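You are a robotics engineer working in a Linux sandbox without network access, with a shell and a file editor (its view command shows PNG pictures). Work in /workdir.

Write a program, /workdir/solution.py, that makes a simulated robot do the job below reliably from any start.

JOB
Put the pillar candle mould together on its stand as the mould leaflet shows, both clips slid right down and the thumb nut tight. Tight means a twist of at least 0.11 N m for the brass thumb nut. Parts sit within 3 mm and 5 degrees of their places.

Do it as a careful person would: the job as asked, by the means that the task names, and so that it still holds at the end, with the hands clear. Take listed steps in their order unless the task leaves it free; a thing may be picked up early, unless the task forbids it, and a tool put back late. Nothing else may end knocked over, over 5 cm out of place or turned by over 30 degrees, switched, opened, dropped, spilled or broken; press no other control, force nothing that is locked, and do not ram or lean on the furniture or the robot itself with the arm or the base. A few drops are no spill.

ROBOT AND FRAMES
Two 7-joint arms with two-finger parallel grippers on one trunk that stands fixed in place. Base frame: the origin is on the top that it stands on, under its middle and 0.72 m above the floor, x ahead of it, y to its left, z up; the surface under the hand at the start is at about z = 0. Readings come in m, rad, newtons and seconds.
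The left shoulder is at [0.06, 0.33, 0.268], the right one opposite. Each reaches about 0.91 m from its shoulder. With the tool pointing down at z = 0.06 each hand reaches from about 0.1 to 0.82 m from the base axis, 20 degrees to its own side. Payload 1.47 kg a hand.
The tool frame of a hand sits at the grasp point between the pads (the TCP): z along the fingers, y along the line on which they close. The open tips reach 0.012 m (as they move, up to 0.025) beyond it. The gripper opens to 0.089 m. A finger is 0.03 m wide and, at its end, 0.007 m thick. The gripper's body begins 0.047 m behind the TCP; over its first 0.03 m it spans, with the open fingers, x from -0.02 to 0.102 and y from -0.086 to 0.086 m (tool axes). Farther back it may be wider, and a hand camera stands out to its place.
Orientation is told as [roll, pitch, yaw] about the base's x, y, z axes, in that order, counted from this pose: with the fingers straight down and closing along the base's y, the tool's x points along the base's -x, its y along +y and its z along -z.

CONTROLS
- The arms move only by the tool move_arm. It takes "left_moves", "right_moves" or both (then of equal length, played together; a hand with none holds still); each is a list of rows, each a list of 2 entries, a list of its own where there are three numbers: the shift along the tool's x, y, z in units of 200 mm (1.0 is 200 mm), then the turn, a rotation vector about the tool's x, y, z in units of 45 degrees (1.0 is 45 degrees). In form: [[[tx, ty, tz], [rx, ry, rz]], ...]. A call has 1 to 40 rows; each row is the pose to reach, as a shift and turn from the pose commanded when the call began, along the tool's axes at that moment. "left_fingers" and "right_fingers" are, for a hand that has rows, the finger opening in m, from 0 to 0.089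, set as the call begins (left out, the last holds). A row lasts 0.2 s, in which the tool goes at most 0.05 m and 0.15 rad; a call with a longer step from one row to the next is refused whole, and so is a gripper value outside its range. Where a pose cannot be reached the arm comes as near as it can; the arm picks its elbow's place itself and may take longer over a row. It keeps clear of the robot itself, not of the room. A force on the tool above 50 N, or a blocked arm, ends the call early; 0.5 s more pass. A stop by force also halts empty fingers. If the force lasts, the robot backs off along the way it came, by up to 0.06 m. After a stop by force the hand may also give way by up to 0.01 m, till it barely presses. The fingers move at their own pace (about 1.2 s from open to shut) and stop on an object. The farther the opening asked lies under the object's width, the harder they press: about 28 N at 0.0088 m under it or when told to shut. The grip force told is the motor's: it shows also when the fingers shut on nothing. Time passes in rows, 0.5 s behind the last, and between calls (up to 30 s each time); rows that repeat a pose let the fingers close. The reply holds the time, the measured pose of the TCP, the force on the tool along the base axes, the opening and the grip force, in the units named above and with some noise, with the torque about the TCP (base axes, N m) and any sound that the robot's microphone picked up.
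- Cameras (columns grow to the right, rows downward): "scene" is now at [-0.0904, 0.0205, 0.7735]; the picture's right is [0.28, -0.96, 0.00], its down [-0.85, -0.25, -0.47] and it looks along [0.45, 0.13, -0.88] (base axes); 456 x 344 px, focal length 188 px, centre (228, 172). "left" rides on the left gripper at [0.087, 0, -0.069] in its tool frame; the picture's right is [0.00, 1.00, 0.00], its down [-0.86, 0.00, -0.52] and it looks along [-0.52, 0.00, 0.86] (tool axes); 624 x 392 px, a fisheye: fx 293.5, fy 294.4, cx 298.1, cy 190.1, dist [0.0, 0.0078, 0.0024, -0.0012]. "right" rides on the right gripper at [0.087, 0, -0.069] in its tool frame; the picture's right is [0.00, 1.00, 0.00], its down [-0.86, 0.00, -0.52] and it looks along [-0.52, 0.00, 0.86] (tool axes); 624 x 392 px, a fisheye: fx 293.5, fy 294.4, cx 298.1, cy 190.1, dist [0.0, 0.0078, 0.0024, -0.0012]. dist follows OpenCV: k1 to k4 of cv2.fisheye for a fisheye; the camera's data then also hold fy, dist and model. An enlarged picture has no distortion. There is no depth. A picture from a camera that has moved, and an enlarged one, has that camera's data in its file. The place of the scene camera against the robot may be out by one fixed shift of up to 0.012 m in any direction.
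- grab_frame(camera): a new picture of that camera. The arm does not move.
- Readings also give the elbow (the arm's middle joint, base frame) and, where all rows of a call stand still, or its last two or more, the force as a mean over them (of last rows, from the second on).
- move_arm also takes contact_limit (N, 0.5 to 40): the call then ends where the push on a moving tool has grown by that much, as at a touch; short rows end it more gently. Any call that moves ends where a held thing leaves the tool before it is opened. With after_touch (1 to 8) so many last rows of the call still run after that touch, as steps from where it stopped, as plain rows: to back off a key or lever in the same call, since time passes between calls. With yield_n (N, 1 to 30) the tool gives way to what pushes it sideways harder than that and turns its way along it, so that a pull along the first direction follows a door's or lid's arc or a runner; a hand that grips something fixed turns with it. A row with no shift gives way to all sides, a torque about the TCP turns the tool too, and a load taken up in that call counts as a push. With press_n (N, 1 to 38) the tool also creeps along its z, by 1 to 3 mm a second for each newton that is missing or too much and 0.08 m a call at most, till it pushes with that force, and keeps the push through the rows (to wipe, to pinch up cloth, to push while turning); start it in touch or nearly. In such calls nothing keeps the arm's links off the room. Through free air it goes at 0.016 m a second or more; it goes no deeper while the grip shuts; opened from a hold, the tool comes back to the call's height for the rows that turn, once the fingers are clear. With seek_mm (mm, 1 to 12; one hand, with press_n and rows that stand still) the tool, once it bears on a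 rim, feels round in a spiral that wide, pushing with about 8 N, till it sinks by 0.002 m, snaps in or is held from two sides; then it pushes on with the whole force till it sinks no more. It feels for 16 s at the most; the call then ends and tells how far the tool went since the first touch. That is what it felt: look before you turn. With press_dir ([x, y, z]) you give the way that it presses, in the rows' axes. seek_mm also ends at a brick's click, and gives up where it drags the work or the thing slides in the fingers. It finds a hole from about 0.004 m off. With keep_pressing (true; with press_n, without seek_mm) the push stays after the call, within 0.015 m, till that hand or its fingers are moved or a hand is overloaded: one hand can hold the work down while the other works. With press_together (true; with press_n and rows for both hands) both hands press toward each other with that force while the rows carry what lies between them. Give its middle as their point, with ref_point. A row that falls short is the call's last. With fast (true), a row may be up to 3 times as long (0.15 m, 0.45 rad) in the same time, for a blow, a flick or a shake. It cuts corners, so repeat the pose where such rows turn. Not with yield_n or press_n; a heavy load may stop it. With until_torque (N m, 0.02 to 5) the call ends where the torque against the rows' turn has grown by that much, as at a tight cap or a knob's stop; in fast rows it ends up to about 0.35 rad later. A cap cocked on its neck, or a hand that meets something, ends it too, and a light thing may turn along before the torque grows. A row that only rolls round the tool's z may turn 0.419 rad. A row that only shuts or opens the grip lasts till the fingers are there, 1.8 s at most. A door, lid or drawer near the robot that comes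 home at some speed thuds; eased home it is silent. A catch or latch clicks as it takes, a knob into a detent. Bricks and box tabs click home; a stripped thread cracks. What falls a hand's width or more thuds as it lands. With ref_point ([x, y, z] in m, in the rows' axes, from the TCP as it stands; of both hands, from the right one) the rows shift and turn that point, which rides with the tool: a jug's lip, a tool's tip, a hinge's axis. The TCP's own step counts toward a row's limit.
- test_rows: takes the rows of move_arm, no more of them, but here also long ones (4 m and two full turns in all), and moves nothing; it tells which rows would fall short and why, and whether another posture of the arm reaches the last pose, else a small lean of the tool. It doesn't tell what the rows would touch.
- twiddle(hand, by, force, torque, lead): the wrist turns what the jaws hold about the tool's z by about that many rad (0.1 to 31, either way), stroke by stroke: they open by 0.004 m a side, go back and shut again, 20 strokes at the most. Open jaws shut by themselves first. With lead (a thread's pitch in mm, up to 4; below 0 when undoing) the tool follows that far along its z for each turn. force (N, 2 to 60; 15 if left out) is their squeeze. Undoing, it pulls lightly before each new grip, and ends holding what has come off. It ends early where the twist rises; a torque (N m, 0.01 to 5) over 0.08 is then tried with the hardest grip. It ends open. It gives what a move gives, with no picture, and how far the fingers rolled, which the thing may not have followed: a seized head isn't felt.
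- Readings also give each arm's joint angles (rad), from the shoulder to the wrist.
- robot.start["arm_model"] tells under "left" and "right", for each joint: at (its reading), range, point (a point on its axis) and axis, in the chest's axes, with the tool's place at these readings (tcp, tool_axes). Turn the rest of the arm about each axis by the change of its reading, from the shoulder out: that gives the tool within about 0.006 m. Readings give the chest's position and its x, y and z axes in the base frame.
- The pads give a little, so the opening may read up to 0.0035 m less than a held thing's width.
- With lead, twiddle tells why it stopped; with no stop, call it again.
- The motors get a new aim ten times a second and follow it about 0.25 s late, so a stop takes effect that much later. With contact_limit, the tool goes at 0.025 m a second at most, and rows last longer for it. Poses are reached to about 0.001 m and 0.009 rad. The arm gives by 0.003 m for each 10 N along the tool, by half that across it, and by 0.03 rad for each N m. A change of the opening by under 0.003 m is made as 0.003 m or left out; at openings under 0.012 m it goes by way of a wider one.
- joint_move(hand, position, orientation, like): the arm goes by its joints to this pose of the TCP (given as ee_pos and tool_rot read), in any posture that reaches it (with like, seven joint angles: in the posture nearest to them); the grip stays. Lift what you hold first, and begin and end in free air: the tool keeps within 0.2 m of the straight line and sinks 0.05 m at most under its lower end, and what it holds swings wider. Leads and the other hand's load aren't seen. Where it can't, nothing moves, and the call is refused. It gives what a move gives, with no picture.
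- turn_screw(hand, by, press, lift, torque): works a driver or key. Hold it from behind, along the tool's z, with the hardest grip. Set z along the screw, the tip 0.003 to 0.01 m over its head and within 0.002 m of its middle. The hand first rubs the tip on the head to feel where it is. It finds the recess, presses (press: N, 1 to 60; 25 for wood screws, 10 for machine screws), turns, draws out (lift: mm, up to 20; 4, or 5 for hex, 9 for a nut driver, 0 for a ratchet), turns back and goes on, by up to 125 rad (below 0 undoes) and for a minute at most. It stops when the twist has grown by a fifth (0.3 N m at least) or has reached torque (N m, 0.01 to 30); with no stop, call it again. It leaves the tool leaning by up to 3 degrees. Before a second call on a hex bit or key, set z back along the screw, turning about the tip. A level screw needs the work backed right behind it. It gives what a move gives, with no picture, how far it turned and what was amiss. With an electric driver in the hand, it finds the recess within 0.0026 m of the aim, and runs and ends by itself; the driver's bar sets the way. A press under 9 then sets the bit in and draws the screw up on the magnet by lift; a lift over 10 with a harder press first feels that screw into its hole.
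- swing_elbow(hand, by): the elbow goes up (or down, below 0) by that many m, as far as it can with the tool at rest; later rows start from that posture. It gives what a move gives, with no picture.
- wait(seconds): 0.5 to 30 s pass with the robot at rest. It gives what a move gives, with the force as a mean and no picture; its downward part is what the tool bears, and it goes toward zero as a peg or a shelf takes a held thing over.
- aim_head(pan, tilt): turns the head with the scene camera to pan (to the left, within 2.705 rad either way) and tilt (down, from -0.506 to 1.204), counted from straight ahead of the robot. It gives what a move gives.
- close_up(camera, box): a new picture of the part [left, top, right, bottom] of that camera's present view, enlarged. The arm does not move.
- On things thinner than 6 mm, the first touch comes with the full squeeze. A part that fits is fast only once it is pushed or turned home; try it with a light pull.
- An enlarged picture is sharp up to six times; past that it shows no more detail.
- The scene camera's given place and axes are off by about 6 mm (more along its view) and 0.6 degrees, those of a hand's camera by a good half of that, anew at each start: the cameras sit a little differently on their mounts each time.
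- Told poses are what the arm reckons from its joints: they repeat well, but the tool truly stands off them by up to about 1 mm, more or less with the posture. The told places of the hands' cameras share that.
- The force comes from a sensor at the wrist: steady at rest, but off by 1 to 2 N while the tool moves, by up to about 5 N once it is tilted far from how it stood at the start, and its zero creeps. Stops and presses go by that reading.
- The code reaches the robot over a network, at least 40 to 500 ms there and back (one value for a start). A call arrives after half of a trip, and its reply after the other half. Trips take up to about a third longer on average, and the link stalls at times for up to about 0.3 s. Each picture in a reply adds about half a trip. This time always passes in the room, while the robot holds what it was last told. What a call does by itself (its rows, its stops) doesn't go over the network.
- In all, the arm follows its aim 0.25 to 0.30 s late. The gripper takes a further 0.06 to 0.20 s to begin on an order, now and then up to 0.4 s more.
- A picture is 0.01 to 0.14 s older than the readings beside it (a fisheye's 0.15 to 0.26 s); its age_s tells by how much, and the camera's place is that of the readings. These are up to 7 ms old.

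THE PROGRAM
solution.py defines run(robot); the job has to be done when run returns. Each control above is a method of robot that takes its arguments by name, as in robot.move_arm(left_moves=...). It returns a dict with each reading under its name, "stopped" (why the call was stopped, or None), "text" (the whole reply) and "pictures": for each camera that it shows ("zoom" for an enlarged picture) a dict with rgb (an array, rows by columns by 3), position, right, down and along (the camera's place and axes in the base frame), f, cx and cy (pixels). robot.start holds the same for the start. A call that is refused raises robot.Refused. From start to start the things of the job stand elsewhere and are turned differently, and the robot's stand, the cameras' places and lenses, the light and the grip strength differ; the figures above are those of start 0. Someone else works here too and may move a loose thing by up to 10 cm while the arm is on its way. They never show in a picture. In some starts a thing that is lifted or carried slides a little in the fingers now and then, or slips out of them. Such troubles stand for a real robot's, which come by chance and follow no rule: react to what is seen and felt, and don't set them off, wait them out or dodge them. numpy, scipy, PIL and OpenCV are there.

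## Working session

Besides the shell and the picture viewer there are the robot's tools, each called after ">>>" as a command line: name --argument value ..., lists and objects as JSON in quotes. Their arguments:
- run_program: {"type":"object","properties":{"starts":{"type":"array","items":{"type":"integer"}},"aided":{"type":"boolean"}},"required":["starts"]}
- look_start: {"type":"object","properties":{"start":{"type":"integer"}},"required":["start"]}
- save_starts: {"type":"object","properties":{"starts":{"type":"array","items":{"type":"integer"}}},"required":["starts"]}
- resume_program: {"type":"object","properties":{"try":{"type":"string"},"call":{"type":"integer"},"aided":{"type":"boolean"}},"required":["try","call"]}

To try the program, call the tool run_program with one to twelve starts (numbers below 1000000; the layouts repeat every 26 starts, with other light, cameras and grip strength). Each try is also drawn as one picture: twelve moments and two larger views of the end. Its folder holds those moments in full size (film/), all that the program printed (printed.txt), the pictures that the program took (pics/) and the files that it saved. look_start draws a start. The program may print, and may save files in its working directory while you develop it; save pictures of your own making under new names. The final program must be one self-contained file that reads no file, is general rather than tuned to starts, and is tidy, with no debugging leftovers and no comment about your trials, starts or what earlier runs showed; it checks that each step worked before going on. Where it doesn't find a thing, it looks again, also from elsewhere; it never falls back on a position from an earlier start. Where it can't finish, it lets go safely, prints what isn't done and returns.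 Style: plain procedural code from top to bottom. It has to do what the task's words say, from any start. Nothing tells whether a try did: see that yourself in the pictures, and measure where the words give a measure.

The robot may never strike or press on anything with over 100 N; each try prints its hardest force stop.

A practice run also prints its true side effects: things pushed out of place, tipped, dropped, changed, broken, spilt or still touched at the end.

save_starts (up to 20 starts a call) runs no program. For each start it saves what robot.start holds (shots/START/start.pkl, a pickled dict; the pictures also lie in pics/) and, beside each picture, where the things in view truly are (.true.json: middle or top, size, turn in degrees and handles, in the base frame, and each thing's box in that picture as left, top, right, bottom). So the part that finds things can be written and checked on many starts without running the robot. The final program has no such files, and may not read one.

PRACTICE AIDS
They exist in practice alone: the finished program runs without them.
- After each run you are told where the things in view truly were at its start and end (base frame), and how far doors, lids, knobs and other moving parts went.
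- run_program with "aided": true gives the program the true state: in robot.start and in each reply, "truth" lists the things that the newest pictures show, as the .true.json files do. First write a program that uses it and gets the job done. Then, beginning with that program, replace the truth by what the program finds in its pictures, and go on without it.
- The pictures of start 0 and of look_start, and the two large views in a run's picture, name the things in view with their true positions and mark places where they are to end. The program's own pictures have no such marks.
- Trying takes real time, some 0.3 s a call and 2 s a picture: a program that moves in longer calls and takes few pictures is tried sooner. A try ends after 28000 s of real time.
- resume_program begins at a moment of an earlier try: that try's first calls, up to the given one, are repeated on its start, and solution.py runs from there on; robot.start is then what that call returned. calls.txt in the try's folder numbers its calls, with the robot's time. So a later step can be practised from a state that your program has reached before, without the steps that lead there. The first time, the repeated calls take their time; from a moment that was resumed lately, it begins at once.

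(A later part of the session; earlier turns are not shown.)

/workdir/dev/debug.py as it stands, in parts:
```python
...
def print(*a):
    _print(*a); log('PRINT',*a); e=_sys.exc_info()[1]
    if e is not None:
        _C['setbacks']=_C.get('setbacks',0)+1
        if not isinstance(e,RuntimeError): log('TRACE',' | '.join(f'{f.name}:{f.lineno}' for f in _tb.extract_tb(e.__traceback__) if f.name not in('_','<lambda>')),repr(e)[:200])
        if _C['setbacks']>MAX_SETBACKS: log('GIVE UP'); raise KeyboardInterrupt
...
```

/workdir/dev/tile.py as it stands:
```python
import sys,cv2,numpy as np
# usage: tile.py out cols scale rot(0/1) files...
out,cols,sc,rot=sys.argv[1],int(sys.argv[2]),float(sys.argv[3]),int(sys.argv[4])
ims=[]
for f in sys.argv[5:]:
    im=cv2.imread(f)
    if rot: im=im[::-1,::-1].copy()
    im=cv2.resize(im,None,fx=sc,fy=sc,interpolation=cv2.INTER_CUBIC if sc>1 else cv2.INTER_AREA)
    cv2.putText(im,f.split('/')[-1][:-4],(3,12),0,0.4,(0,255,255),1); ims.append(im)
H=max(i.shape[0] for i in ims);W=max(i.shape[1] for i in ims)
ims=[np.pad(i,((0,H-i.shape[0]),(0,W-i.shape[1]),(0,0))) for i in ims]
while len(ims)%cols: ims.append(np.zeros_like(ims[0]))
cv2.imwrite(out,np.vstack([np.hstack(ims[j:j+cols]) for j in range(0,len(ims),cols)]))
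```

```bash
cd /workdir; sed -n 1400,1830p solution.py
```

```text
    crowd = [other for part in strays or parts for other in neighbours(cell, part, 0.12)]
    due = [part for part in free if part["kind"] == parts[0]["kind"]]
    for planner, thing in [(fitting_plan, part) for part in due] + [(shifting_plan, part) for part in free + crowd]:
        plan = planner(cell, thing)
        if plan:
            return plan
    return None


def reach_with_empty_hand(cell, maps, poses, gap):
    """Of these poses over the stand, the easiest for either hand; it is returned with that hand."""
    options = [(strain(cell, hand, pose) + 0.5 * abs(arm_terms(cell, hand, pose)[5]), hand, pose)
               for hand in HANDS for pose in poses]
    for cost, hand, pose in sorted(options, key=first):
        if np.isfinite(cost) and hand_fits(maps, pose, gap, gap) and can_visit(cell, hand, maps, [pose], gap):
            return hand, pose
    raise RuntimeError("no hand can reach the stand")


# ---------------------------------------------------------------- handling the parts

NUT_TORQUE = 0.16  # N m, with a margin over the 0.11 that counts as tight
THREAD_PITCH = 0.8  # mm


def holding(cell):
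    held = cell["held"]
    return bool(held) and abs(opening(cell, held["hand"]) - held["width"]) < min(6 * MM, 0.7 * held["width"])


def lift_clear(cell, hand, height):
    """Draw the hand straight up, slowly at first; also outward if the arm's own base bars the way."""
    aim = cell["aim"][hand]
    top, outward = raised(aim, height), frame(0.015 * unit((aim[:3, 3] - shoulder(cell, hand)) * [1, 1, 0]))
    if move(cell, hand, between(aim, raised(aim, min(height, 0.02)), 0.005) + [top], length=0.015):
        return True
    detour = [outward @ cell["aim"][hand], outward @ top]
    return not cell["reading"]["stopped"] and move(cell, hand, detour, length=0.01)


def inspect(cell, thing, enough, most):
    """Look at a part from its ends and sides until enough() holds, so many times at the most."""
    middle, maps = points_of(thing, "middle"), surroundings(cell, None)
    hand = nearest_hand(cell, middle)
    yaw = heading(thing["pose"][:3, 2] if thing["pose"][2, 2] < 0.7 else thing["pose"][:3, :3] @ (X + Y))
    cell["focus"] = thing
    for turn, tilt in ((0, 0), (180, 0), (35, 15), (215, 15), (-35, 15), (145, 15), (70, -20), (-110, -20)):
        goal = frame(middle, (yaw + turn * DEG) * Z) @ DOWNWARD @ turned(tilt * DEG * Y) @ frame((0.04, 0, -0.1))
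        goal = raised(goal, max(0, 0.02 - headroom(maps["travel"], goal, np.vstack(hand_points(WIDE, WIDE)))))
        if not enough() and thing["looks"] < most and can_visit(cell, hand, maps, [goal], WIDE):
            thing["looks"] += 1
            travel(cell, hand, maps, goal)
            confirm(cell, hand, thing)
    park(cell, hand)


def level_out(thing, maps):
    """A thing on even ground lies flat, so a slight tilt in its measured pose is taken out."""
    pose, middle = thing["pose"], points_of(thing, "middle")
    up = pose[:3, :3] @ np.rint(pose[2, :3])
    if angle_between(up, Z) < 5 * DEG and np.ptp(maps["body"][map_index(maps["body"], points_of(thing))]) < MM:
        thing["pose"] = frame(middle, np.cross(up, Z)) @ frame(-middle) @ pose


def feel_for_ground(cell, hand, width):
    """Touch the ground lightly, then rise so that the tips will just clear it as they close to this width."""
    move(cell, hand, [raised(cell["aim"][hand], -9 * MM)], length=0.0006, contact_limit=3)
    rise = tip_reach(width) - tip_reach(opening(cell, hand)) + 0.3 * MM
    move(cell, hand, [raised(tool_pose(cell, hand), rise)])


def pick_up(cell, plan):
    """Look again from just above, then grip the part and lift it. False if it lies too far off for the plan."""
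    hand, thing, grip, width, maps = (plan[key] for key in ("hand", "thing", "grip", "width", "maps"))
    planned, name = thing["pose"], thing["kind"]
    lowest = carry(planned @ grip, np.vstack(hand_points(width, open_gap(width))))[:, 2].min()
    cell["focus"] = thing
    cell["failures"].append(planned @ grip)
    travel(cell, hand, maps, raised(planned @ grip, max(0.05, 0.1 - lowest)))
    for other in neighbours(cell, thing, 0.2):
        expect(measure(cell, hand, other) is not False, f"a {other['kind']} is no longer where it was")
    expect(confirm(cell, hand, thing), f"the {name} is out of sight")
    level_out(thing, maps)
    room = hand_room(maps, thing["pose"] @ grip, width)
    if any(apart(planned, thing["pose"]) > [6 * MM, 6 * DEG]) or room < -0.5 * MM:
        cell["failures"].pop()
        return False
    goal = raised(thing["pose"] @ grip, max(0, 0.7 * MM - room))
    move(cell, hand, [raised(goal, cell["aim"][hand][2, 3] - goal[2, 3])])
    move(cell, hand, [goal], length=0.005, contact_limit=6)
    expect(apart(goal, tool_pose(cell, hand))[0] < 2.5 * MM, f"the fingers did not get down to the {name}")
    there = measure(cell, hand, thing) is not False and all(apart(goal, thing["pose"] @ grip) < [4 * MM, 20 * DEG])
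    expect(there, f"the {name} is not between the fingers")
    if name == "half" and lowest < 0.012:
        feel_for_ground(cell, hand, width)
    set_fingers(cell, hand, max(0, width - 10 * MM))
    cell["held"] = dict(plan, grip=inverse(thing["pose"]) @ tool_pose(cell, hand), origin=thing["pose"])
    expect(holding(cell), f"the fingers missed the {name}")
    expect(lift_clear(cell, hand, 0.03) and holding(cell), f"the {name} did not come up with the hand")
    measure_held(cell)
    cell["failures"].pop()
    return True


def measure_held(cell):
    """Measure how the part sits in the fingers now. The rubber seal is a little squashed there."""
    held = cell["held"]
    hand, thing, kind, forms = held["hand"], held["thing"], held["thing"]["kind"], None
    expect(holding(cell), f"the {kind} slipped out of the fingers")
    if kind == "seal":
        forms = [squashed(SHAPES[kind], held["grip"][:3, 1], share) for share in np.r_[0.03, 0:0.07:0.004]]
    thing["pose"] = tool_pose(cell, hand) @ inverse(held["grip"])
    seen = measure(cell, hand, thing, 2 * MM, 3 * DEG, forms) or measure(cell, hand, thing, 5 * MM, 10 * DEG, forms)
    expect(seen, f"the {kind} can't be made out in the fingers")
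    held["grip"] = inverse(thing["pose"]) @ tool_pose(cell, hand)


def let_go(cell, rise):
    """Open the fingers and draw the hand up."""
    held, cell["held"] = cell["held"], None
    hand = held["hand"]
    held["thing"].update(pose=tool_pose(cell, hand) @ inverse(held["grip"]), looks=0)
    set_fingers(cell, hand, open_gap(held["width"]))
    lift_clear(cell, hand, rise)


def set_down(cell, goal):
    """Stand the held part on the bench at this pose. If it doesn't stay so, it has to be looked for anew."""
    held = cell["held"]
    hand, thing = held["hand"], held["thing"]
    thing["been"].append(goal)
    travel(cell, hand, held["maps"], raised(goal @ held["grip"], 0.03))
    measure_held(cell)
    move(cell, hand, [raised(goal @ held["grip"], 0.03)])
    if move(cell, hand, [raised(goal @ held["grip"], 4 * MM)], length=0.004, contact_limit=5):
        move(cell, hand, [raised(goal @ held["grip"], -3 * MM)], length=0.001, contact_limit=3)
    let_go(cell, 0.08)
    if not measure(cell, hand, thing, 3 * MM, 4 * DEG) or any(apart(goal, thing["pose"]) > [8 * MM, 12 * DEG]):
        forget(cell, thing)


def put_aside(cell):
    """Set the held part down on a free spot, lying as it did; or else where it was taken from."""
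    held = cell["held"]
    hand, origin = held["hand"], dict(held["thing"], pose=held["origin"])
    foot = np.r_[points_of(origin, "middle")[:2], points_of(origin, "corners")[:, 2].min()]
    goals = [frame(spot, yaw * DEG * Z) @ frame(-foot) @ origin["pose"]
             for _, spot in free_spots(cell, held["maps"]["exact"], foot, 0.13) for yaw in (0, 60, -60)]
    goals = (goal for goal in goals if hand_room(held["maps"], goal @ held["grip"], held["width"]) > -5 * MM
             and can_visit(cell, hand, held["maps"], [goal @ held["grip"]], None))
    set_down(cell, next(goals, origin["pose"]))


def sight_stand(cell, hand):
    """How the stand lies against its known pose, as this hand sees it from here."""
    stand = things_of(cell, "stand")[0]
    known = stand["pose"]
    view = screened(cell, close_view(cell, hand, points_of(stand, "points")), stand)
    matched, seen = fit(SHAPES["stand"], known, view, 1.5 * MM)
    shift = carry(seen, 0.05 * Z) - carry(known, 0.05 * Z)
    return frame(shift * (matched > 0.45 and norm(shift) < 2 * MM))


def line_up(cell, hand, goal):
    """Go to the goal; gives the shift that makes up for most of what the arm lags there."""
    move(cell, hand, [goal], length=0.005, contact_limit=6)
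    return frame(0.6 * (goal[:3, 3] - tool_pose(cell, hand)[:3, 3]) * [1, 1, 0])


def lower_into(cell, goal, mouth):
    """Lower the held part to its goal; it meets its guide at the mouth's height above that. True if it got there."""
    held = cell["held"]
    hand, kind, end = held["hand"], held["thing"]["kind"], goal @ held["grip"]
    outward = {"half": unit(goal[:3, 1] * [1, 1, 0]), "clip": goal[:3, 0]}.get(kind, 0 * X)

    def beside(millimetres, height):
        return frame(millimetres * MM * outward + height * Z) @ end

    move(cell, hand, [beside(5 if kind == "half" else 1.5, cell["aim"][hand][2, 3] - end[2, 3])])
    if kind == "half" and not move(cell, hand, [beside(5, 0.03)], contact_limit=5):
        return False
    end = line_up(cell, hand, beside(0.8 if kind == "half" else 1.5, mouth + 3 * MM)) @ end
    entry = [beside(0, max(0, mouth - 0.01))]
    if kind == "clip":
        # Its back passes outside the flanges, then slides along them so that its lips get behind the beads.
        entry = [beside(1.5, mouth - 2 * MM), beside(-1, mouth - 2 * MM), beside(-1, mouth - 8 * MM)] + entry
    if kind == "seal":
        # It grips the rod harder than the fingers may grip it, so it only gets a light push here.
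        move(cell, hand, [end], length=0.0015, contact_limit=5)
        press_down(cell, hand, np.clip(cell["reading"][hand + "_grip_force"] / 3, 5, 10))
    elif move(cell, hand, entry, length=0.0015, contact_limit=12 if kind == "clip" else 7):
        move(cell, hand, [end], length=0.004, contact_limit=25)
        if held["goal"][2, 3] < held["seat"][2, 3] + 3 * MM:
            press_down(cell, hand, 15 if kind == "clip" else 6, 5)
    short = tool_pose(cell, hand)[2, 3] - end[2, 3]
    relax(cell, hand)
    return short < {"seal": 2 * MM, "nut": 3 * MM}.get(kind, 1.5 * MM)


def fit_on(cell, plan):
    """Take the held part over its seat, measure both, lower it in and let go."""
    hand, thing, kind = plan["hand"], plan["thing"], plan["thing"]["kind"]
    height = (inverse(stand_pose(cell)) @ plan["goal"])[2, 3]
    mouth = {"half": 0.026, "clip": 0.094, "collar": 0.094}.get(kind, ROD_TIP) - height
    hover = (0.094 if kind == "clip" else ROD_TIP) + 0.012 - height
    travel(cell, hand, plan["maps"], raised(plan["goal"] @ cell["held"]["grip"], hover))
    for x, y in ((0, 0), (0, 0), (0.7, 0), (-0.7, 0), (0, 0.8), (1.3, -0.4), (-1.3, -0.4)):
        measure_held(cell)
        goal = sight_stand(cell, hand) @ plan["goal"] @ frame((x * MM, y * MM, 0))
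        expect(all(apart(plan["grip"], cell["held"]["grip"]) < [12 * MM, 20 * DEG]), f"the {kind} has slid too far")
        if lower_into(cell, goal, mouth) or not holding(cell):
            let_go(cell, 0.06)
            if kind == "half":
                thing["pose"] = plan["seat"]
            if kind != "clip" or seated(cell, thing):
                expect(measure(cell, hand, thing, 3 * MM, 4 * DEG), f"the {kind} did not stay on the stand")
            return
        lift_clear(cell, hand, hover - (tool_pose(cell, hand) @ inverse(cell["held"]["grip"]) - goal)[2, 3])
    raise RuntimeError(f"the {kind} does not go in")


def nearest_seat(cell, thing):
    kind, pose = thing["kind"], thing["pose"]
    spins = (0, np.pi) if kind == "bar" else (0,)
    seats = [stand_pose(cell) @ seat @ turned(spin * Z) for seat, spin in product(SEATS[kind], spins)]
    seat = min(seats, key=lambda seat: apart(seat, pose) @ [1, 0.01])
    return spun_like(seat, pose) if kind in ROUND else seat


def seat_error(cell, thing):
    """How far a part is from its nearest seat: level distance, height above it and angle."""
    seat = nearest_seat(cell, thing)
    offset = points_of(thing, "middle") - carry(seat, SHAPES[thing["kind"]]["middle"])
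    return np.array([norm(offset[:2]), offset[2], apart(seat, thing["pose"])[1]])


def seated(cell, thing):
    aside, above, angle = seat_error(cell, thing)
    return aside < 2.4 * MM and -3.5 * MM < above < 2.3 * MM and angle < 3.5 * DEG


def over_seat(cell, thing):
    """Whether the part is on the rod or on its guides, however far down."""
    return all(seat_error(cell, thing)[::2] < [4 * MM, 16 * DEG]) and thing["pose"][2, 3] < ROD_TIP


def push_down(cell, thing):
    """Push the seal down with the finger tips astride the rod, or a clip with their corner on one of its jaws.

    A seal that sits on the rod's tip is first pushed on squarely; for the rest of its way the hand leans clear.
    """
    kind, end, maps = thing["kind"], nearest_seat(cell, thing), surroundings(cell, thing)
    gap, top, aside, yaws, tilts, least, most = 0.016, 0.012, 0, range(0, 360, 15), (45, -39), 20, 38
    if kind == "clip":
        gap, top, aside, yaws, tilts, least, most = 0, 0.07, 0.008, (90, 270), (35, -35), 6, 20
    elif thing["pose"][2, 3] > 0.119:
        end, tilts = raised(end, 0.094), (0,)
    poses = [raised(end, top) @ turned(yaw * DEG * Z) @ DOWNWARD @ frame(aside * np.sign(tilt) * X, tilt * DEG * Y)
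             @ frame((np.sign(tilt) * 0.016, 0, -tip_reach(gap))) for yaw, tilt in product(yaws, tilts)]
    hand, goal = reach_with_empty_hand(cell, maps, poses, gap)
    way = thing["pose"][2, 3] - end[2, 3] + 8 * MM
    above = raised(goal, max(way, ROD_TIP + 7 * MM - end[2, 3] if kind == "seal" else 0.06))
    travel(cell, hand, surroundings(cell, None), above)
    goal = line_up(cell, hand, raised(goal, way)) @ goal
    move(cell, hand, [raised(goal, MM)], length=0.003, contact_limit=most + 2)
    for _ in range(3):
        if tool_pose(cell, hand)[2, 3] > goal[2, 3] + (0 if any(tilts) else 6 * MM):
            newtons = np.clip(force(cell, hand)[2] + min(least, 10), least, most)
            press_down(cell, hand, newtons, 10 if any(tilts) else 4)
    thing.update(pose=raised(end, max(0, tool_pose(cell, hand)[2, 3] - goal[2, 3])), doubted=True, looks=0)
    move(cell, hand, [raised(above, 0.03)], length=0.01)
    measure(cell, hand, thing, 3 * MM, 3 * DEG)
    park(cell, hand)


def screw_down(cell, nut):
    """Take the nut from straight above, run it down the thread and tighten it."""
    seat, gap, maps = stand_pose(cell) @ SEATS["nut"][0], 0.036, surroundings(cell, nut)
    grip = DOWNWARD @ frame(-(tip_reach(0.026) + 4 * MM) * Z)
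    poses = [seat @ turned(yaw * DEG * Z) @ grip for yaw in range(0, 360, 15)]
    hand, goal = reach_with_empty_hand(cell, maps, poses, gap)
    for _ in range(8):
        travel(cell, hand, maps, raised(goal, 0.035))
        expect(measure(cell, hand, nut) and over_seat(cell, nut), "the nut is not on the rod")
        onto = frame(points_of(nut, "middle") - carry(seat, SHAPES["nut"]["middle"])) @ goal
        onto = line_up(cell, hand, raised(onto, 0.012)) @ onto
        expect(move(cell, hand, [onto], length=0.004, contact_limit=6), "the fingers met something beside the nut")
        reply = note(cell, cell["robot"].twiddle(hand=hand, by=25, lead=THREAD_PITCH, torque=NUT_TORQUE))
        lift_clear(cell, hand, 0.03)
        if "torque" in (reply["stopped"] or ""):
            expect(measure(cell, hand, nut) and seated(cell, nut), "the nut is tight before it is down")
            measure(cell, hand, things_of(cell, "bar")[0], 2 * MM, 5 * DEG)
            park(cell, hand)
            return
    raise RuntimeError("the nut does not get tight")


# ---------------------------------------------------------------- the job

SURE = 20  # the evidence, in edge points, from which a part's ends count as told apart
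MOST_STEPS = 100
MOST_SETBACKS = 8  # in a row


def find(cell, kind):
    """Look for the parts of this kind, from more places if need be; others that are missing are noted too."""
    for places in (LOOKOUTS, MORE_LOOKOUTS):
        look_around(cell, [kind] if kind == "stand" else SEATS, [kind], places)
        for thing in cell["things"]:
            thing["doubted"] = False


def get_ready(cell):
    """Find the stand, calibrate the hands' cameras, and survey the bench."""
    for hand in HANDS:
        park(cell, hand)
        calibrate_on_pads(cell, hand)
    cell["things"] = things_of(cell, "arm base")
    find(cell, "stand")
    expect(things_of(cell, "stand"), "the stand was not found")
    for hand in HANDS:
        if arm_terms(cell, hand, stand_pose(cell))[1] < 0.6:
            calibrate_on_stand(cell, hand)
    cell["ground"] = new_ground()
    look_around(cell, SEATS, [], LOOKOUTS)
    cell["ready"] = True


def next_kind(cell):
    return next((kind for kind in SEATS if open_seats(cell, kind)), None)


def advance(cell):
    """Do the next thing that brings the leaflet's next part nearer to its seat."""
    kind = next_kind(cell)
    for thing in cell["things"]:
        if thing["doubted"] and over_seat(cell, thing):
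            inspect(cell, thing, lambda: not thing["doubted"], thing["looks"] + 3)
    find(cell, kind)
    parts = [thing for thing in things_of(cell, kind) if thing["loose"]]
    expect(parts, f"no {kind} was found")
    for part in parts:
        cell["focus"] = part
        if over_seat(cell, part):
            if kind == "nut":
                screw_down(cell, part)
            elif kind in ("seal", "clip") and seat_error(cell, part)[1] > 1.5 * MM:
                push_down(cell, part)
                if part["doubted"] or seat_error(cell, part)[1] > 5 * MM:
                    return
            if not seated(cell, part):
                inspect(cell, part, lambda: seated(cell, part), 2)
            if seated(cell, part):
                part["loose"], cell["last_fitted"] = False, part
                return
        elif kind in TELLTALES and part["pose"][2, 2] < 0.7 and part["sureness"] < SURE:
            inspect(cell, part, lambda: part["sureness"] >= SURE, 8)
    plan = next_plan(cell, parts)
    if not plan:
        for part in parts:
            forget(cell, part)
        look_around(cell, SEATS, [], MORE_LOOKOUTS)
        raise RuntimeError(f"there is no way to grip the {kind}")
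    if pick_up(cell, plan):
        if "seat" in plan:
            fit_on(cell, plan)
        else:
            set_down(cell, plan["goal"])
    park(cell, plan["hand"])


def recover(cell, gently):
    """Get rid of what is still held, take both hands away, and doubt the places of all that may have moved."""
    for thing in cell["things"]:
        knockable = thing is cell["last_fitted"] and thing["kind"] in ("half", "collar", "bar")
        thing["doubted"] = thing["loose"] = thing["loose"] or (knockable and bool(cell["held"]))
    held = cell["held"]
    if holding(cell) and gently:
        put_aside(cell)
    elif held:
        if opening(cell, held["hand"]) > max(0, held["width"] - 10 * MM) + 2 * MM:
            aim = cell["aim"][held["hand"]]
            lowest = carry(aim @ inverse(held["grip"]), SHAPES[held["thing"]["kind"]]["corners"])[:, 2].min()
            move(cell, held["hand"], [raised(aim, -lowest)], length=0.004, contact_limit=4)
        let_go(cell, 0.05)
        forget(cell, held["thing"])
    for hand in HANDS:
        if cell["aim"][hand][2, 3] < 0.17:
            lift_clear(cell, hand, 0.18 - cell["aim"][hand][2, 3])
        park(cell, hand)


def tidy_up(cell):
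    """Recover from a setback: gently, or else by lowering what is held and letting it go."""
    for gently in (True, False):
        try:
            recover(cell, gently)
            return
        except Exception as trouble:
            print(f"Setback: {trouble}.")


def report(cell):
    if not cell["ready"]:
        print("Not done: nothing is assembled, as the stand could not be found and measured.")
        return
    undone = [kind for kind in SEATS
              if open_seats(cell, kind) or not all(seated(cell, part) for part in things_of(cell, kind))]
    if undone:
        print(f"Not done: these parts are not fitted: {', '.join(undone)}.")
    else:
        print("The mould is assembled and the nut is tight.")


def run(robot):
    cell, setbacks = new_cell(robot), 0
    for _ in range(MOST_STEPS):
        try:
            if not cell["ready"]:
                get_ready(cell)
            if not next_kind(cell):
                break
            advance(cell)
            setbacks = 0
        except Exception as trouble:
            print(f"Setback: {trouble}.")
            tidy_up(cell)
            setbacks += 1
            if setbacks == MOST_SETBACKS:
                break
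    report(cell)
```

```bash
cd /workdir && python3 dev/tile.py dev/a.png 2 1 0 runs/041_start547047/pics/420_zoom.png runs/041_start547047/pics/421_zoom.png; python3 -c "
from PIL import Image
print(Image.open('dev/a.png').size)"; ls runs/031* runs/032* runs/030* | head -40
```

```text
(1248, 624)
runs/030_start27:
calls.txt
film.png
printed.txt
solution.py

runs/031_start27:
calls.txt
film.png
printed.txt
solution.py

runs/032_start36:
calls.txt
film.png
printed.txt
solution.py
```

View /workdir/dev/a.png

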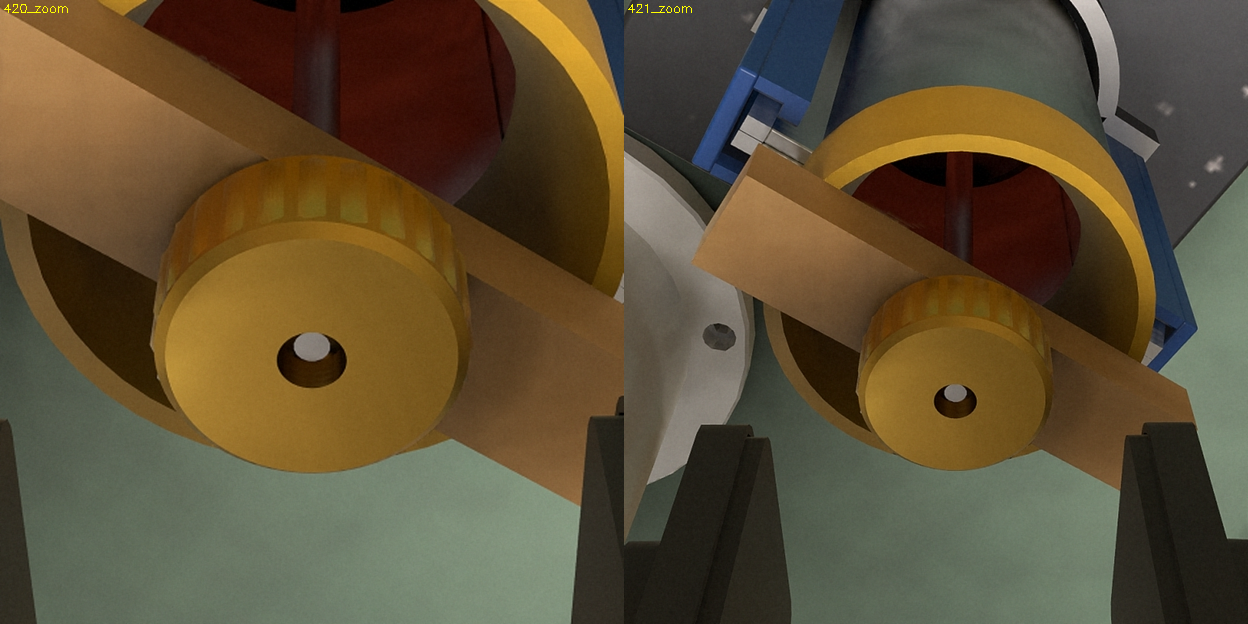

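```bash
cd /workdir && cat runs/032_start36/solution.py | head -80; cat runs/032_start36/printed.txt | head -60; tail -5 runs/032_start36/calls.txt; for s in 43625 552036 745715; do echo $s; grep twiddle runs/041_start$s/calls.txt; done
```

```text
import numpy as np
def run(robot):
    r=robot.start; hand=min(('left','right'),key=lambda h:r[h+'_ee_pos'][2])
    def nut(r): 
        t=[t for t in (r.get('truth') or []) if 'nut' in t['name']]
        return t[0]['yaw'] if t else None
    out=[('open',r[hand+'_moment'][2],nut(r))]
    r=robot.move_arm(**{hand+'_moves':[[[0,0,0],[0,0,0]]]*8,hand+'_fingers':0.0}); out.append(('shut',r[hand+'_moment'][2],nut(r)))
    a=0
    for d in [0.5]*10+[3]*10:
        a+=d; r=robot.move_arm(**{hand+'_moves':[[[0,0,0],[0,0,-d/45]]]*3}); out.append((a,r[hand+'_moment'][2],nut(r)))
    print(out)
[('open', 0.01, -104.0), ('shut', 0.03, -104.0), (0.5, -0.16, -104.0), (1.0, -0.21, -104.0), (1.5, -0.23, -104.0), (2.0, -0.21, -104.0), (2.5, -0.19, -103.0), (3.0, -0.18, -103.0), (3.5, -0.22, -102.0), (4.0, -0.15, -102.0), (4.5, -0.19, -102.0), (5.0, -0.23, -101.0), (8.0, -0.1, -98.0), (11.0, -0.06, -95.0), (14.0, -0.09, -92.0), (17.0, -0.05, -89.0), (20.0, -0.03, -86.0), (23.0, 0.0, -83.0), (26.0, -0.08, -80.0), (29.0, 0.02, -77.0), (32.0, -0.05, -74.0), (35.0, 0.0, -71.0)]
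570 1339.6 s move_arm
571 1340.9 s move_arm
572 1342.3 s move_arm
573 1343.6 s move_arm
574 1344.9 s move_arm
43625
394 1008.7 s twiddle
401 1091.0 s twiddle
408 1121.0 s twiddle
552036
307 651.8 s twiddle
314 738.5 s twiddle
745715
388 856.4 s twiddle
395 942.9 s twiddle
```

```bash
cd /workdir && cat > dev/probe.py <<'EOF'
def run(robot):
    r = robot.start
    hand = min(('left', 'right'), key=lambda h: r[h + '_ee_pos'][2])
    print('twiddle stopped:', r['stopped'])
    def nut(r):
        t = [t for t in (r.get('truth') or []) if 'nut' in t['name']]
        return t[0]['yaw'] if t else None
    r = robot.move_arm(**{hand + '_moves': [[[0, 0, 0], [0, 0, 0]]] * 8, hand + '_fingers': 0.0})
    out = [('open', robot.start[hand + '_moment'][2]), ('shut', r[hand + '_moment'][2], nut(r))]
    print([t for t in (r.get('truth') or []) if 'mould clip' in t['name'] and 'board' not in t['name']])
    a = 0
    for d in [0.5] * 10:
        a += d
        r = robot.move_arm(**{hand + '_moves': [[[0, 0, 0], [0, 0, -d / 45]]] * 3})
        out.append((a, r[hand + '_moment'][2], nut(r)))
    print(out)
EOF
cp dev/probe.py solution.py; for d in runs/040_start401422 runs/040_start985966 runs/041_*; do echo $d $(grep twiddle $d/calls.txt | tail -1); done
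```

```text
runs/040_start401422 319 826.2 s twiddle
runs/040_start985966 369 965.5 s twiddle
runs/041_start321280 396 971.6 s twiddle
runs/041_start43625 408 1121.0 s twiddle
runs/041_start547047 368 890.5 s twiddle
runs/041_start552036 314 738.5 s twiddle
runs/041_start745715 395 942.9 s twiddle
runs/041_start750698 368 878.6 s twiddle
runs/041_start806635 332 757.9 s twiddle
runs/041_start867444 326 752.7 s twiddle
```

>>> resume_program --try "041_start547047" --call 368 --aided true

```text
start 547047: the program ran to its end; ended at 908 s after 11 calls; force stops 0; side effects: mould nut is still touched; picture: runs/042_start547047/film.png
truly, at the start (base frame, m): red rubber seal middle [0.275, -0.184, 0.012], turned 173.0 degrees; mould half middle [0.121, 0.004, 0.046], turned 69.0 degrees; blue mould clip middle [0.25, -0.635, 0.041], turned -80.0 degrees; mould half middle [0.262, -0.048, 0.046], turned 0.0 degrees; blue mould clip middle [0.239, -0.571, 0.041], turned -80.0 degrees; yellow pouring collar middle [0.14, -0.093, 0.019], turned -126.0 degrees; centring bar middle [0.124, -0.684, 0.011], turned -58.0 degrees; brass thumb nut middle [0.18, -0.703, 0.012], turned 10.0 degrees; mould shell board middle [0.197, -0.084, 0.003], turned -95.0 degrees; drilled craft stick middle [0.27, 0.148, 0.015], turned -90.0 degrees; drilled craft stick middle [0.27, 0.196, 0.015], turned -90.0 degrees; mould clip board middle [0.201, -0.643, 0.012], turned -80.0 degrees; stick board middle [0.27, 0.22, 0.007], turned -90.0 degrees; sticky-footed wick middle [0.15, 0.151, 0.037], turned 0.0 degrees; drilled craft stick middle [0.27, 0.244, 0.015], turned -90.0 degrees; sticky-footed wick middle [0.15, 0.197, 0.037], turned 0.0 degrees
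truly, at the end (base frame, m): red rubber seal middle [0.185, -0.39, 0.02], turned 165.0 degrees; mould half middle [0.199, -0.39, 0.054], turned -89.0 degrees; blue mould clip middle [0.184, -0.352, 0.057], turned 94.0 degrees; mould half middle [0.171, -0.39, 0.054], turned 91.0 degrees; blue mould clip middle [0.185, -0.428, 0.057], turned -90.0 degrees; yellow pouring collar middle [0.185, -0.391, 0.099], turned -162.0 degrees; centring bar middle [0.185, -0.39, 0.117], turned -90.0 degrees; brass thumb nut middle [0.185, -0.39, 0.128], turned 51.0 degrees; mould stand middle [0.185, -0.39, 0.066], turned -90.0 degrees; mould clip board middle [0.201, -0.643, 0.012], turned -80.0 degrees; mould shell board middle [0.197, -0.084, 0.003], turned -95.0 degrees; drilled craft stick middle [0.27, 0.292, 0.015], turned -90.0 degrees; pouring board middle [0.2, 0.5, 0.009], turned -90.0 degrees; drilled craft stick middle [0.27, 0.244, 0.015], turned -90.0 degrees; sticky-footed wick middle [0.15, 0.289, 0.037], turned 0.0 degrees; stick board middle [0.27, 0.22, 0.007], turned -90.0 degrees
twiddle stopped: the twist at the wrist rose to the torque asked for
[{'name': 'blue mould clip', 'centre': [0.184, -0.352, 0.057], 'size': [0.012, 0.019, 0.07], 'yaw': 94.0, 'tilt': 0, 'foot_top_z': [0.022, 0.092]}, {'name': 'blue mould clip', 'centre': [0.185, -0.428, 0.057], 'size': [0.012, 0.019, 0.07], 'yaw': -90.0, 'tilt': 0, 'foot_top_z': [0.022, 0.092]}]
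[('open', 0.0), ('shut', -0.03, 49.0), (0.5, -0.17, 49.0), (1.0, -0.16, 49.0), (1.5, -0.18, 49.0), (2.0, -0.25, 49.0), (2.5, -0.12, 50.0), (3.0, -0.13, 50.0), (3.5, -0.12, 50.0), (4.0, -0.21, 50.0), (4.5, -0.17, 51.0), (5.0, -0.15, 51.0)]
```

>>> resume_program --try "041_start552036" --call 314 --aided true

```text
start 552036: the program ran to its end; ended at 754 s after 11 calls; force stops 0; side effects: mould nut is still touched; picture: runs/043_start552036/film.png
truly, at the start (base frame, m): red rubber seal middle [0.376, 0.163, 0.012], turned -36.0 degrees; mould half middle [0.278, 0.266, 0.046], turned 34.0 degrees; blue mould clip middle [0.35, -0.299, 0.041], turned -95.0 degrees; mould half middle [0.384, 0.273, 0.046], turned 47.0 degrees; blue mould clip middle [0.356, -0.235, 0.041], turned -95.0 degrees; yellow pouring collar middle [0.237, 0.167, 0.017], turned -129.0 degrees; centring bar middle [0.364, -0.384, 0.011], turned 75.0 degrees; brass thumb nut middle [0.218, -0.334, 0.012], turned -171.0 degrees; mould leaflet middle [0.62, -0.364, 0.133], turned -93.0 degrees; mould stand middle [0.285, -0.09, 0.066], turned -90.0 degrees; mould clip board middle [0.3, -0.295, 0.012], turned -95.0 degrees; mould shell board middle [0.323, 0.254, 0.003], turned -85.0 degrees
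truly, at the end (base frame, m): red rubber seal middle [0.286, -0.09, 0.02], turned -66.0 degrees; mould half middle [0.272, -0.09, 0.054], turned 90.0 degrees; blue mould clip middle [0.286, -0.052, 0.057], turned 90.0 degrees; mould half middle [0.299, -0.09, 0.054], turned -90.0 degrees; blue mould clip middle [0.286, -0.128, 0.057], turned -90.0 degrees; yellow pouring collar middle [0.286, -0.09, 0.099], turned 177.0 degrees; centring bar middle [0.285, -0.09, 0.117], turned 90.0 degrees; brass thumb nut middle [0.285, -0.09, 0.128], turned -159.0 degrees; mould stand middle [0.285, -0.09, 0.066], turned -90.0 degrees; mould clip board middle [0.3, -0.295, 0.012], turned -95.0 degrees; mould shell board middle [0.323, 0.254, 0.003], turned -85.0 degrees; mould leaflet middle [0.62, -0.364, 0.133], turned -93.0 degrees
twiddle stopped: the twist at the wrist rose to the torque asked for
[{'name': 'blue mould clip', 'centre': [0.286, -0.052, 0.057], 'size': [0.012, 0.019, 0.07], 'yaw': 90.0, 'tilt': 0, 'foot_top_z': [0.022, 0.092]}, {'name': 'blue mould clip', 'centre': [0.286, -0.128, 0.057], 'size': [0.012, 0.019, 0.07], 'yaw': -90.0, 'tilt': 1, 'foot_top_z': [0.022, 0.092]}]
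[('open', 0.0), ('shut', 0.07, -163.0), (0.5, -0.17, -163.0), (1.0, -0.2, -162.0), (1.5, -0.26, -162.0), (2.0, -0.21, -162.0), (2.5, -0.24, -161.0), (3.0, -0.26, -161.0), (3.5, -0.12, -160.0), (4.0, -0.18, -160.0), (4.5, -0.12, -160.0), (5.0, -0.13, -159.0)]
```

>>> resume_program --try "041_start321280" --call 396 --aided true

```text
start 321280: the program ran to its end; ended at 989 s after 11 calls; force stops 0; side effects: mould nut is still touched; picture: runs/044_start321280/film.png
truly, at the start (base frame, m): red rubber seal middle [0.332, 0.19, 0.012], turned 47.0 degrees; mould half middle [0.253, 0.381, 0.045], turned 101.0 degrees; blue mould clip middle [0.301, -0.271, 0.041], turned -90.0 degrees; mould half middle [0.307, 0.336, 0.046], turned 73.0 degrees; blue mould clip middle [0.3, -0.206, 0.041], turned -90.0 degrees; yellow pouring collar middle [0.2, 0.227, 0.019], turned -122.0 degrees; centring bar middle [0.31, -0.36, 0.011], turned -157.0 degrees; brass thumb nut middle [0.169, -0.316, 0.012], turned 176.0 degrees; mould leaflet middle [0.471, -0.323, 0.133], turned -88.0 degrees; mould stand middle [0.235, -0.04, 0.066], turned -90.0 degrees; mould clip board middle [0.251, -0.271, 0.012], turned -90.0 degrees
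truly, at the end (base frame, m): red rubber seal middle [0.235, -0.04, 0.02], turned 19.0 degrees; mould half middle [0.222, -0.041, 0.054], turned 90.0 degrees; blue mould clip middle [0.235, -0.002, 0.057], turned 90.0 degrees; mould half middle [0.249, -0.041, 0.054], turned -90.0 degrees; blue mould clip middle [0.235, -0.079, 0.057], turned -90.0 degrees; yellow pouring collar middle [0.235, -0.041, 0.099], turned -173.0 degrees; centring bar middle [0.235, -0.04, 0.117], turned -90.0 degrees; brass thumb nut middle [0.235, -0.04, 0.128], turned 178.0 degrees; mould stand middle [0.235, -0.04, 0.066], turned -90.0 degrees; mould clip board middle [0.251, -0.271, 0.012], turned -90.0 degrees; drilled craft stick middle [0.32, 0.498, 0.015], turned -90.0 degrees; sticky-footed wick middle [0.2, 0.501, 0.037], turned 0.0 degrees; drilled craft stick middle [0.32, 0.546, 0.015], turned -90.0 degrees; mould shell board middle [0.272, 0.273, 0.003], turned -93.0 degrees; stick board middle [0.32, 0.57, 0.007], turned -90.0 degrees; drilled craft stick middle [0.32, 0.594, 0.015], turned -90.0 degrees
twiddle stopped: the twist at the wrist rose to the torque asked for
[{'name': 'blue mould clip', 'centre': [0.235, -0.002, 0.057], 'size': [0.012, 0.019, 0.07], 'yaw': 90.0, 'tilt': 0, 'foot_top_z': [0.022, 0.092]}, {'name': 'blue mould clip', 'centre': [0.235, -0.079, 0.057], 'size': [0.012, 0.019, 0.07], 'yaw': -90.0, 'tilt': 0, 'foot_top_z': [0.022, 0.092]}]
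[('open', 0.02), ('shut', 0.03, 178.0), (0.5, -0.02, 178.0), (1.0, 0.01, 178.0), (1.5, 0.01, 178.0), (2.0, 0.0, 178.0), (2.5, 0.03, 178.0), (3.0, 0.05, 178.0), (3.5, -0.02, 178.0), (4.0, -0.02, 178.0), (4.5, -0.04, 178.0), (5.0, -0.08, 178.0)]
```

>>> resume_program --try "041_start43625" --call 408 --aided true

```text
start 43625: the program ran to its end; ended at 1141 s after 11 calls; force stops 0; side effects: mould nut is still touched; picture: runs/045_start43625/film.png
truly, at the start (base frame, m): red rubber seal middle [0.296, 0.254, 0.012], turned -1.0 degrees; mould half middle [0.234, 0.39, 0.046], turned 5.0 degrees; blue mould clip middle [0.31, -0.235, 0.041], turned -86.0 degrees; mould half middle [0.392, 0.387, 0.014], turned 65.0 degrees; blue mould clip middle [0.305, -0.17, 0.041], turned -86.0 degrees; yellow pouring collar middle [0.171, 0.233, 0.019], turned 166.0 degrees; centring bar middle [0.258, -0.191, 0.011], turned 88.0 degrees; brass thumb nut middle [0.22, -0.368, 0.006], turned 102.0 degrees; mould leaflet middle [0.508, -0.326, 0.133], turned -86.0 degrees; mould stand middle [0.235, -0.04, 0.066], turned -90.0 degrees; mould clip board middle [0.26, -0.239, 0.012], turned -86.0 degrees; mould shell board middle [0.252, 0.315, 0.003], turned -91.0 degrees
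truly, at the end (base frame, m): red rubber seal middle [0.235, -0.04, 0.02], turned -44.0 degrees; mould half middle [0.249, -0.04, 0.054], turned -90.0 degrees; blue mould clip middle [0.235, -0.001, 0.057], turned 89.0 degrees; mould half middle [0.221, -0.04, 0.054], turned 90.0 degrees; blue mould clip middle [0.235, -0.078, 0.057], turned -90.0 degrees; yellow pouring collar middle [0.235, -0.041, 0.1], turned 118.0 degrees; centring bar middle [0.235, -0.04, 0.117], turned 89.0 degrees; brass thumb nut middle [0.235, -0.04, 0.128], turned 164.0 degrees; mould stand middle [0.235, -0.04, 0.066], turned -90.0 degrees; mould clip board middle [0.26, -0.239, 0.012], turned -86.0 degrees; drilled craft stick middle [0.32, 0.498, 0.015], turned -90.0 degrees; drilled craft stick middle [0.32, 0.546, 0.015], turned -90.0 degrees; mould shell board middle [0.252, 0.315, 0.003], turned -91.0 degrees; stick board middle [0.32, 0.57, 0.007], turned -90.0 degrees; drilled craft stick middle [0.32, 0.594, 0.015], turned -90.0 degrees; drilled craft stick middle [0.32, 0.642, 0.015], turned -90.0 degrees
twiddle stopped: the twist at the wrist rose to the torque asked for
[{'name': 'blue mould clip', 'centre': [0.235, -0.001, 0.057], 'size': [0.012, 0.019, 0.07], 'yaw': 89.0, 'tilt': 0, 'foot_top_z': [0.022, 0.092]}, {'name': 'blue mould clip', 'centre': [0.235, -0.078, 0.057], 'size': [0.012, 0.019, 0.07], 'yaw': -90.0, 'tilt': 0, 'foot_top_z': [0.022, 0.092]}]
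[('open', -0.01), ('shut', -0.02, 160.0), (0.5, -0.12, 160.0), (1.0, 0.03, 161.0), (1.5, -0.1, 161.0), (2.0, -0.15, 161.0), (2.5, -0.15, 162.0), (3.0, -0.01, 162.0), (3.5, -0.07, 163.0), (4.0, 0.0, 163.0), (4.5, -0.08, 164.0), (5.0, -0.02, 164.0)]
```

>>> resume_program --try "041_start745715" --call 395 --aided true

```text
start 745715: the program ran to its end; ended at 959 s after 11 calls; force stops 0; side effects: mould nut is still touched; picture: runs/046_start745715/film.png
truly, at the start (base frame, m): red rubber seal middle [0.323, 0.187, 0.012], turned 164.0 degrees; mould half middle [0.224, 0.333, 0.046], turned 89.0 degrees; blue mould clip middle [0.296, -0.236, 0.041], turned -84.0 degrees; mould half middle [0.388, 0.326, 0.014], turned -36.0 degrees; blue mould clip middle [0.289, -0.172, 0.041], turned -84.0 degrees; yellow pouring collar middle [0.166, 0.211, 0.016], turned 19.0 degrees; centring bar middle [0.294, -0.34, 0.011], turned 57.0 degrees; brass thumb nut middle [0.236, -0.264, 0.012], turned 78.0 degrees; mould leaflet middle [0.515, -0.331, 0.133], turned -76.0 degrees; mould clip board middle [0.247, -0.242, 0.012], turned -84.0 degrees; mould stand middle [0.235, -0.04, 0.066], turned -90.0 degrees; mould shell board middle [0.263, 0.26, 0.003], turned -89.0 degrees
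truly, at the end (base frame, m): red rubber seal middle [0.235, -0.04, 0.02], turned 126.0 degrees; mould half middle [0.221, -0.04, 0.054], turned 90.0 degrees; blue mould clip middle [0.235, -0.078, 0.057], turned -90.0 degrees; mould half middle [0.249, -0.04, 0.054], turned -90.0 degrees; blue mould clip middle [0.234, -0.002, 0.057], turned 90.0 degrees; yellow pouring collar middle [0.235, -0.041, 0.099], turned -6.0 degrees; centring bar middle [0.235, -0.04, 0.117], turned 90.0 degrees; brass thumb nut middle [0.235, -0.04, 0.128], turned 110.0 degrees; mould stand middle [0.235, -0.04, 0.066], turned -90.0 degrees; mould clip board middle [0.247, -0.242, 0.012], turned -84.0 degrees; drilled craft stick middle [0.32, 0.498, 0.015], turned -90.0 degrees; sticky-footed wick middle [0.2, 0.501, 0.037], turned 0.0 degrees; mould shell board middle [0.263, 0.26, 0.003], turned -89.0 degrees; drilled craft stick middle [0.32, 0.546, 0.015], turned -90.0 degrees; stick board middle [0.32, 0.57, 0.007], turned -90.0 degrees; drilled craft stick middle [0.32, 0.594, 0.015], turned -90.0 degrees
twiddle stopped: the twist at the wrist rose to the torque asked for
[{'name': 'blue mould clip', 'centre': [0.235, -0.078, 0.057], 'size': [0.012, 0.019, 0.07], 'yaw': -90.0, 'tilt': 0, 'foot_top_z': [0.022, 0.092]}, {'name': 'blue mould clip', 'centre': [0.234, -0.002, 0.057], 'size': [0.012, 0.019, 0.07], 'yaw': 90.0, 'tilt': 0, 'foot_top_z': [0.022, 0.092]}]
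[('open', 0.02), ('shut', 0.0, 106.0), (0.5, -0.2, 106.0), (1.0, -0.17, 106.0), (1.5, -0.09, 107.0), (2.0, -0.19, 107.0), (2.5, -0.12, 108.0), (3.0, -0.13, 108.0), (3.5, -0.15, 109.0), (4.0, -0.18, 109.0), (4.5, -0.07, 110.0), (5.0, -0.07, 110.0)]
```

>>> resume_program --try "041_start750698" --call 368 --aided true

```text
start 750698: the program ran to its end; ended at 895 s after 11 calls; force stops 0; side effects: mould nut is still touched; picture: runs/047_start750698/film.png
truly, at the start (base frame, m): red rubber seal middle [0.244, 0.215, 0.012], turned -67.0 degrees; mould half middle [0.175, 0.335, 0.04], turned 83.0 degrees; blue mould clip middle [0.299, -0.232, 0.041], turned -87.0 degrees; mould half middle [0.312, 0.218, 0.046], turned -79.0 degrees; blue mould clip middle [0.296, -0.167, 0.041], turned -87.0 degrees; yellow pouring collar middle [0.307, 0.326, 0.016], turned -17.0 degrees; centring bar middle [0.181, -0.164, 0.011], turned 24.0 degrees; brass thumb nut middle [0.242, -0.261, 0.012], turned -87.0 degrees; mould leaflet middle [0.526, -0.309, 0.133], turned -95.0 degrees; mould stand middle [0.235, -0.04, 0.066], turned -90.0 degrees; mould clip board middle [0.249, -0.234, 0.012], turned -87.0 degrees; mould shell board middle [0.273, 0.2, 0.003], turned -64.0 degrees
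truly, at the end (base frame, m): red rubber seal middle [0.235, -0.041, 0.02], turned -121.0 degrees; mould half middle [0.221, -0.04, 0.054], turned 90.0 degrees; blue mould clip middle [0.235, -0.003, 0.057], turned 90.0 degrees; mould half middle [0.249, -0.041, 0.054], turned -91.0 degrees; blue mould clip middle [0.234, -0.079, 0.057], turned -90.0 degrees; yellow pouring collar middle [0.236, -0.04, 0.099], turned -117.0 degrees; centring bar middle [0.235, -0.04, 0.117], turned 90.0 degrees; brass thumb nut middle [0.235, -0.04, 0.128], turned -93.0 degrees; mould stand middle [0.235, -0.04, 0.066], turned -90.0 degrees; mould clip board middle [0.249, -0.234, 0.012], turned -87.0 degrees; mould shell board middle [0.273, 0.2, 0.003], turned -64.0 degrees; drilled craft stick middle [0.32, 0.498, 0.015], turned -90.0 degrees; sticky-footed wick middle [0.2, 0.501, 0.037], turned 0.0 degrees; drilled craft stick middle [0.32, 0.546, 0.015], turned -90.0 degrees; sticky-footed wick middle [0.2, 0.547, 0.037], turned 0.0 degrees; stick board middle [0.32, 0.57, 0.007], turned -90.0 degrees
twiddle stopped: the twist at the wrist rose to the torque asked for
[{'name': 'blue mould clip', 'centre': [0.235, -0.003, 0.057], 'size': [0.012, 0.019, 0.07], 'yaw': 90.0, 'tilt': 0, 'foot_top_z': [0.022, 0.092]}, {'name': 'blue mould clip', 'centre': [0.234, -0.079, 0.057], 'size': [0.012, 0.019, 0.07], 'yaw': -90.0, 'tilt': 0, 'foot_top_z': [0.022, 0.092]}]
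[('open', 0.02), ('shut', 0.0, -96.0), (0.5, -0.17, -96.0), (1.0, -0.2, -96.0), (1.5, -0.23, -96.0), (2.0, -0.15, -95.0), (2.5, -0.2, -95.0), (3.0, -0.21, -95.0), (3.5, -0.19, -95.0), (4.0, -0.18, -94.0), (4.5, -0.18, -93.0), (5.0, -0.15, -93.0)]
```

>>> resume_program --try "041_start806635" --call 332 --aided true

```text
start 806635: the program ran to its end; ended at 773 s after 11 calls; force stops 0; side effects: mould nut is still touched; picture: runs/048_start806635/film.png
truly, at the start (base frame, m): red rubber seal middle [0.358, 0.359, 0.01], turned -123.0 degrees; mould half middle [0.192, 0.236, 0.046], turned -66.0 degrees; blue mould clip middle [0.297, -0.251, 0.041], turned -92.0 degrees; mould half middle [0.281, 0.332, 0.046], turned -77.0 degrees; blue mould clip middle [0.299, -0.186, 0.041], turned -92.0 degrees; yellow pouring collar middle [0.279, 0.22, 0.019], turned -26.0 degrees; centring bar middle [0.288, -0.332, 0.011], turned -148.0 degrees; brass thumb nut middle [0.176, -0.276, 0.012], turned -39.0 degrees; mould leaflet middle [0.541, -0.297, 0.133], turned -80.0 degrees; mould stand middle [0.235, -0.04, 0.066], turned -90.0 degrees; mould clip board middle [0.247, -0.249, 0.012], turned -92.0 degrees; mould shell board middle [0.259, 0.3, 0.003], turned -94.0 degrees
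truly, at the end (base frame, m): red rubber seal middle [0.235, -0.04, 0.02], turned 147.0 degrees; mould half middle [0.249, -0.04, 0.054], turned -90.0 degrees; blue mould clip middle [0.235, -0.002, 0.057], turned 90.0 degrees; mould half middle [0.221, -0.04, 0.054], turned 90.0 degrees; blue mould clip middle [0.235, -0.078, 0.057], turned -90.0 degrees; yellow pouring collar middle [0.235, -0.04, 0.099], turned -58.0 degrees; centring bar middle [0.235, -0.04, 0.117], turned -90.0 degrees; brass thumb nut middle [0.235, -0.04, 0.128], turned 13.0 degrees; mould stand middle [0.235, -0.04, 0.066], turned -90.0 degrees; mould clip board middle [0.247, -0.249, 0.012], turned -92.0 degrees; drilled craft stick middle [0.32, 0.498, 0.015], turned -90.0 degrees; sticky-footed wick middle [0.2, 0.501, 0.037], turned 0.0 degrees; drilled craft stick middle [0.32, 0.546, 0.015], turned -90.0 degrees; sticky-footed wick middle [0.2, 0.547, 0.037], turned 0.0 degrees; mould shell board middle [0.259, 0.3, 0.003], turned -94.0 degrees; stick board middle [0.32, 0.57, 0.007], turned -90.0 degrees
twiddle stopped: the twist at the wrist rose to the torque asked for
[{'name': 'blue mould clip', 'centre': [0.235, -0.002, 0.057], 'size': [0.012, 0.019, 0.07], 'yaw': 90.0, 'tilt': 0, 'foot_top_z': [0.022, 0.092]}, {'name': 'blue mould clip', 'centre': [0.235, -0.078, 0.057], 'size': [0.012, 0.019, 0.07], 'yaw': -90.0, 'tilt': 0, 'foot_top_z': [0.022, 0.092]}]
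[('open', 0.01), ('shut', -0.02, 10.0), (0.5, -0.18, 10.0), (1.0, -0.16, 10.0), (1.5, -0.16, 10.0), (2.0, -0.2, 10.0), (2.5, -0.21, 11.0), (3.0, -0.17, 11.0), (3.5, -0.2, 12.0), (4.0, -0.2, 12.0), (4.5, -0.14, 13.0), (5.0, -0.17, 13.0)]
```

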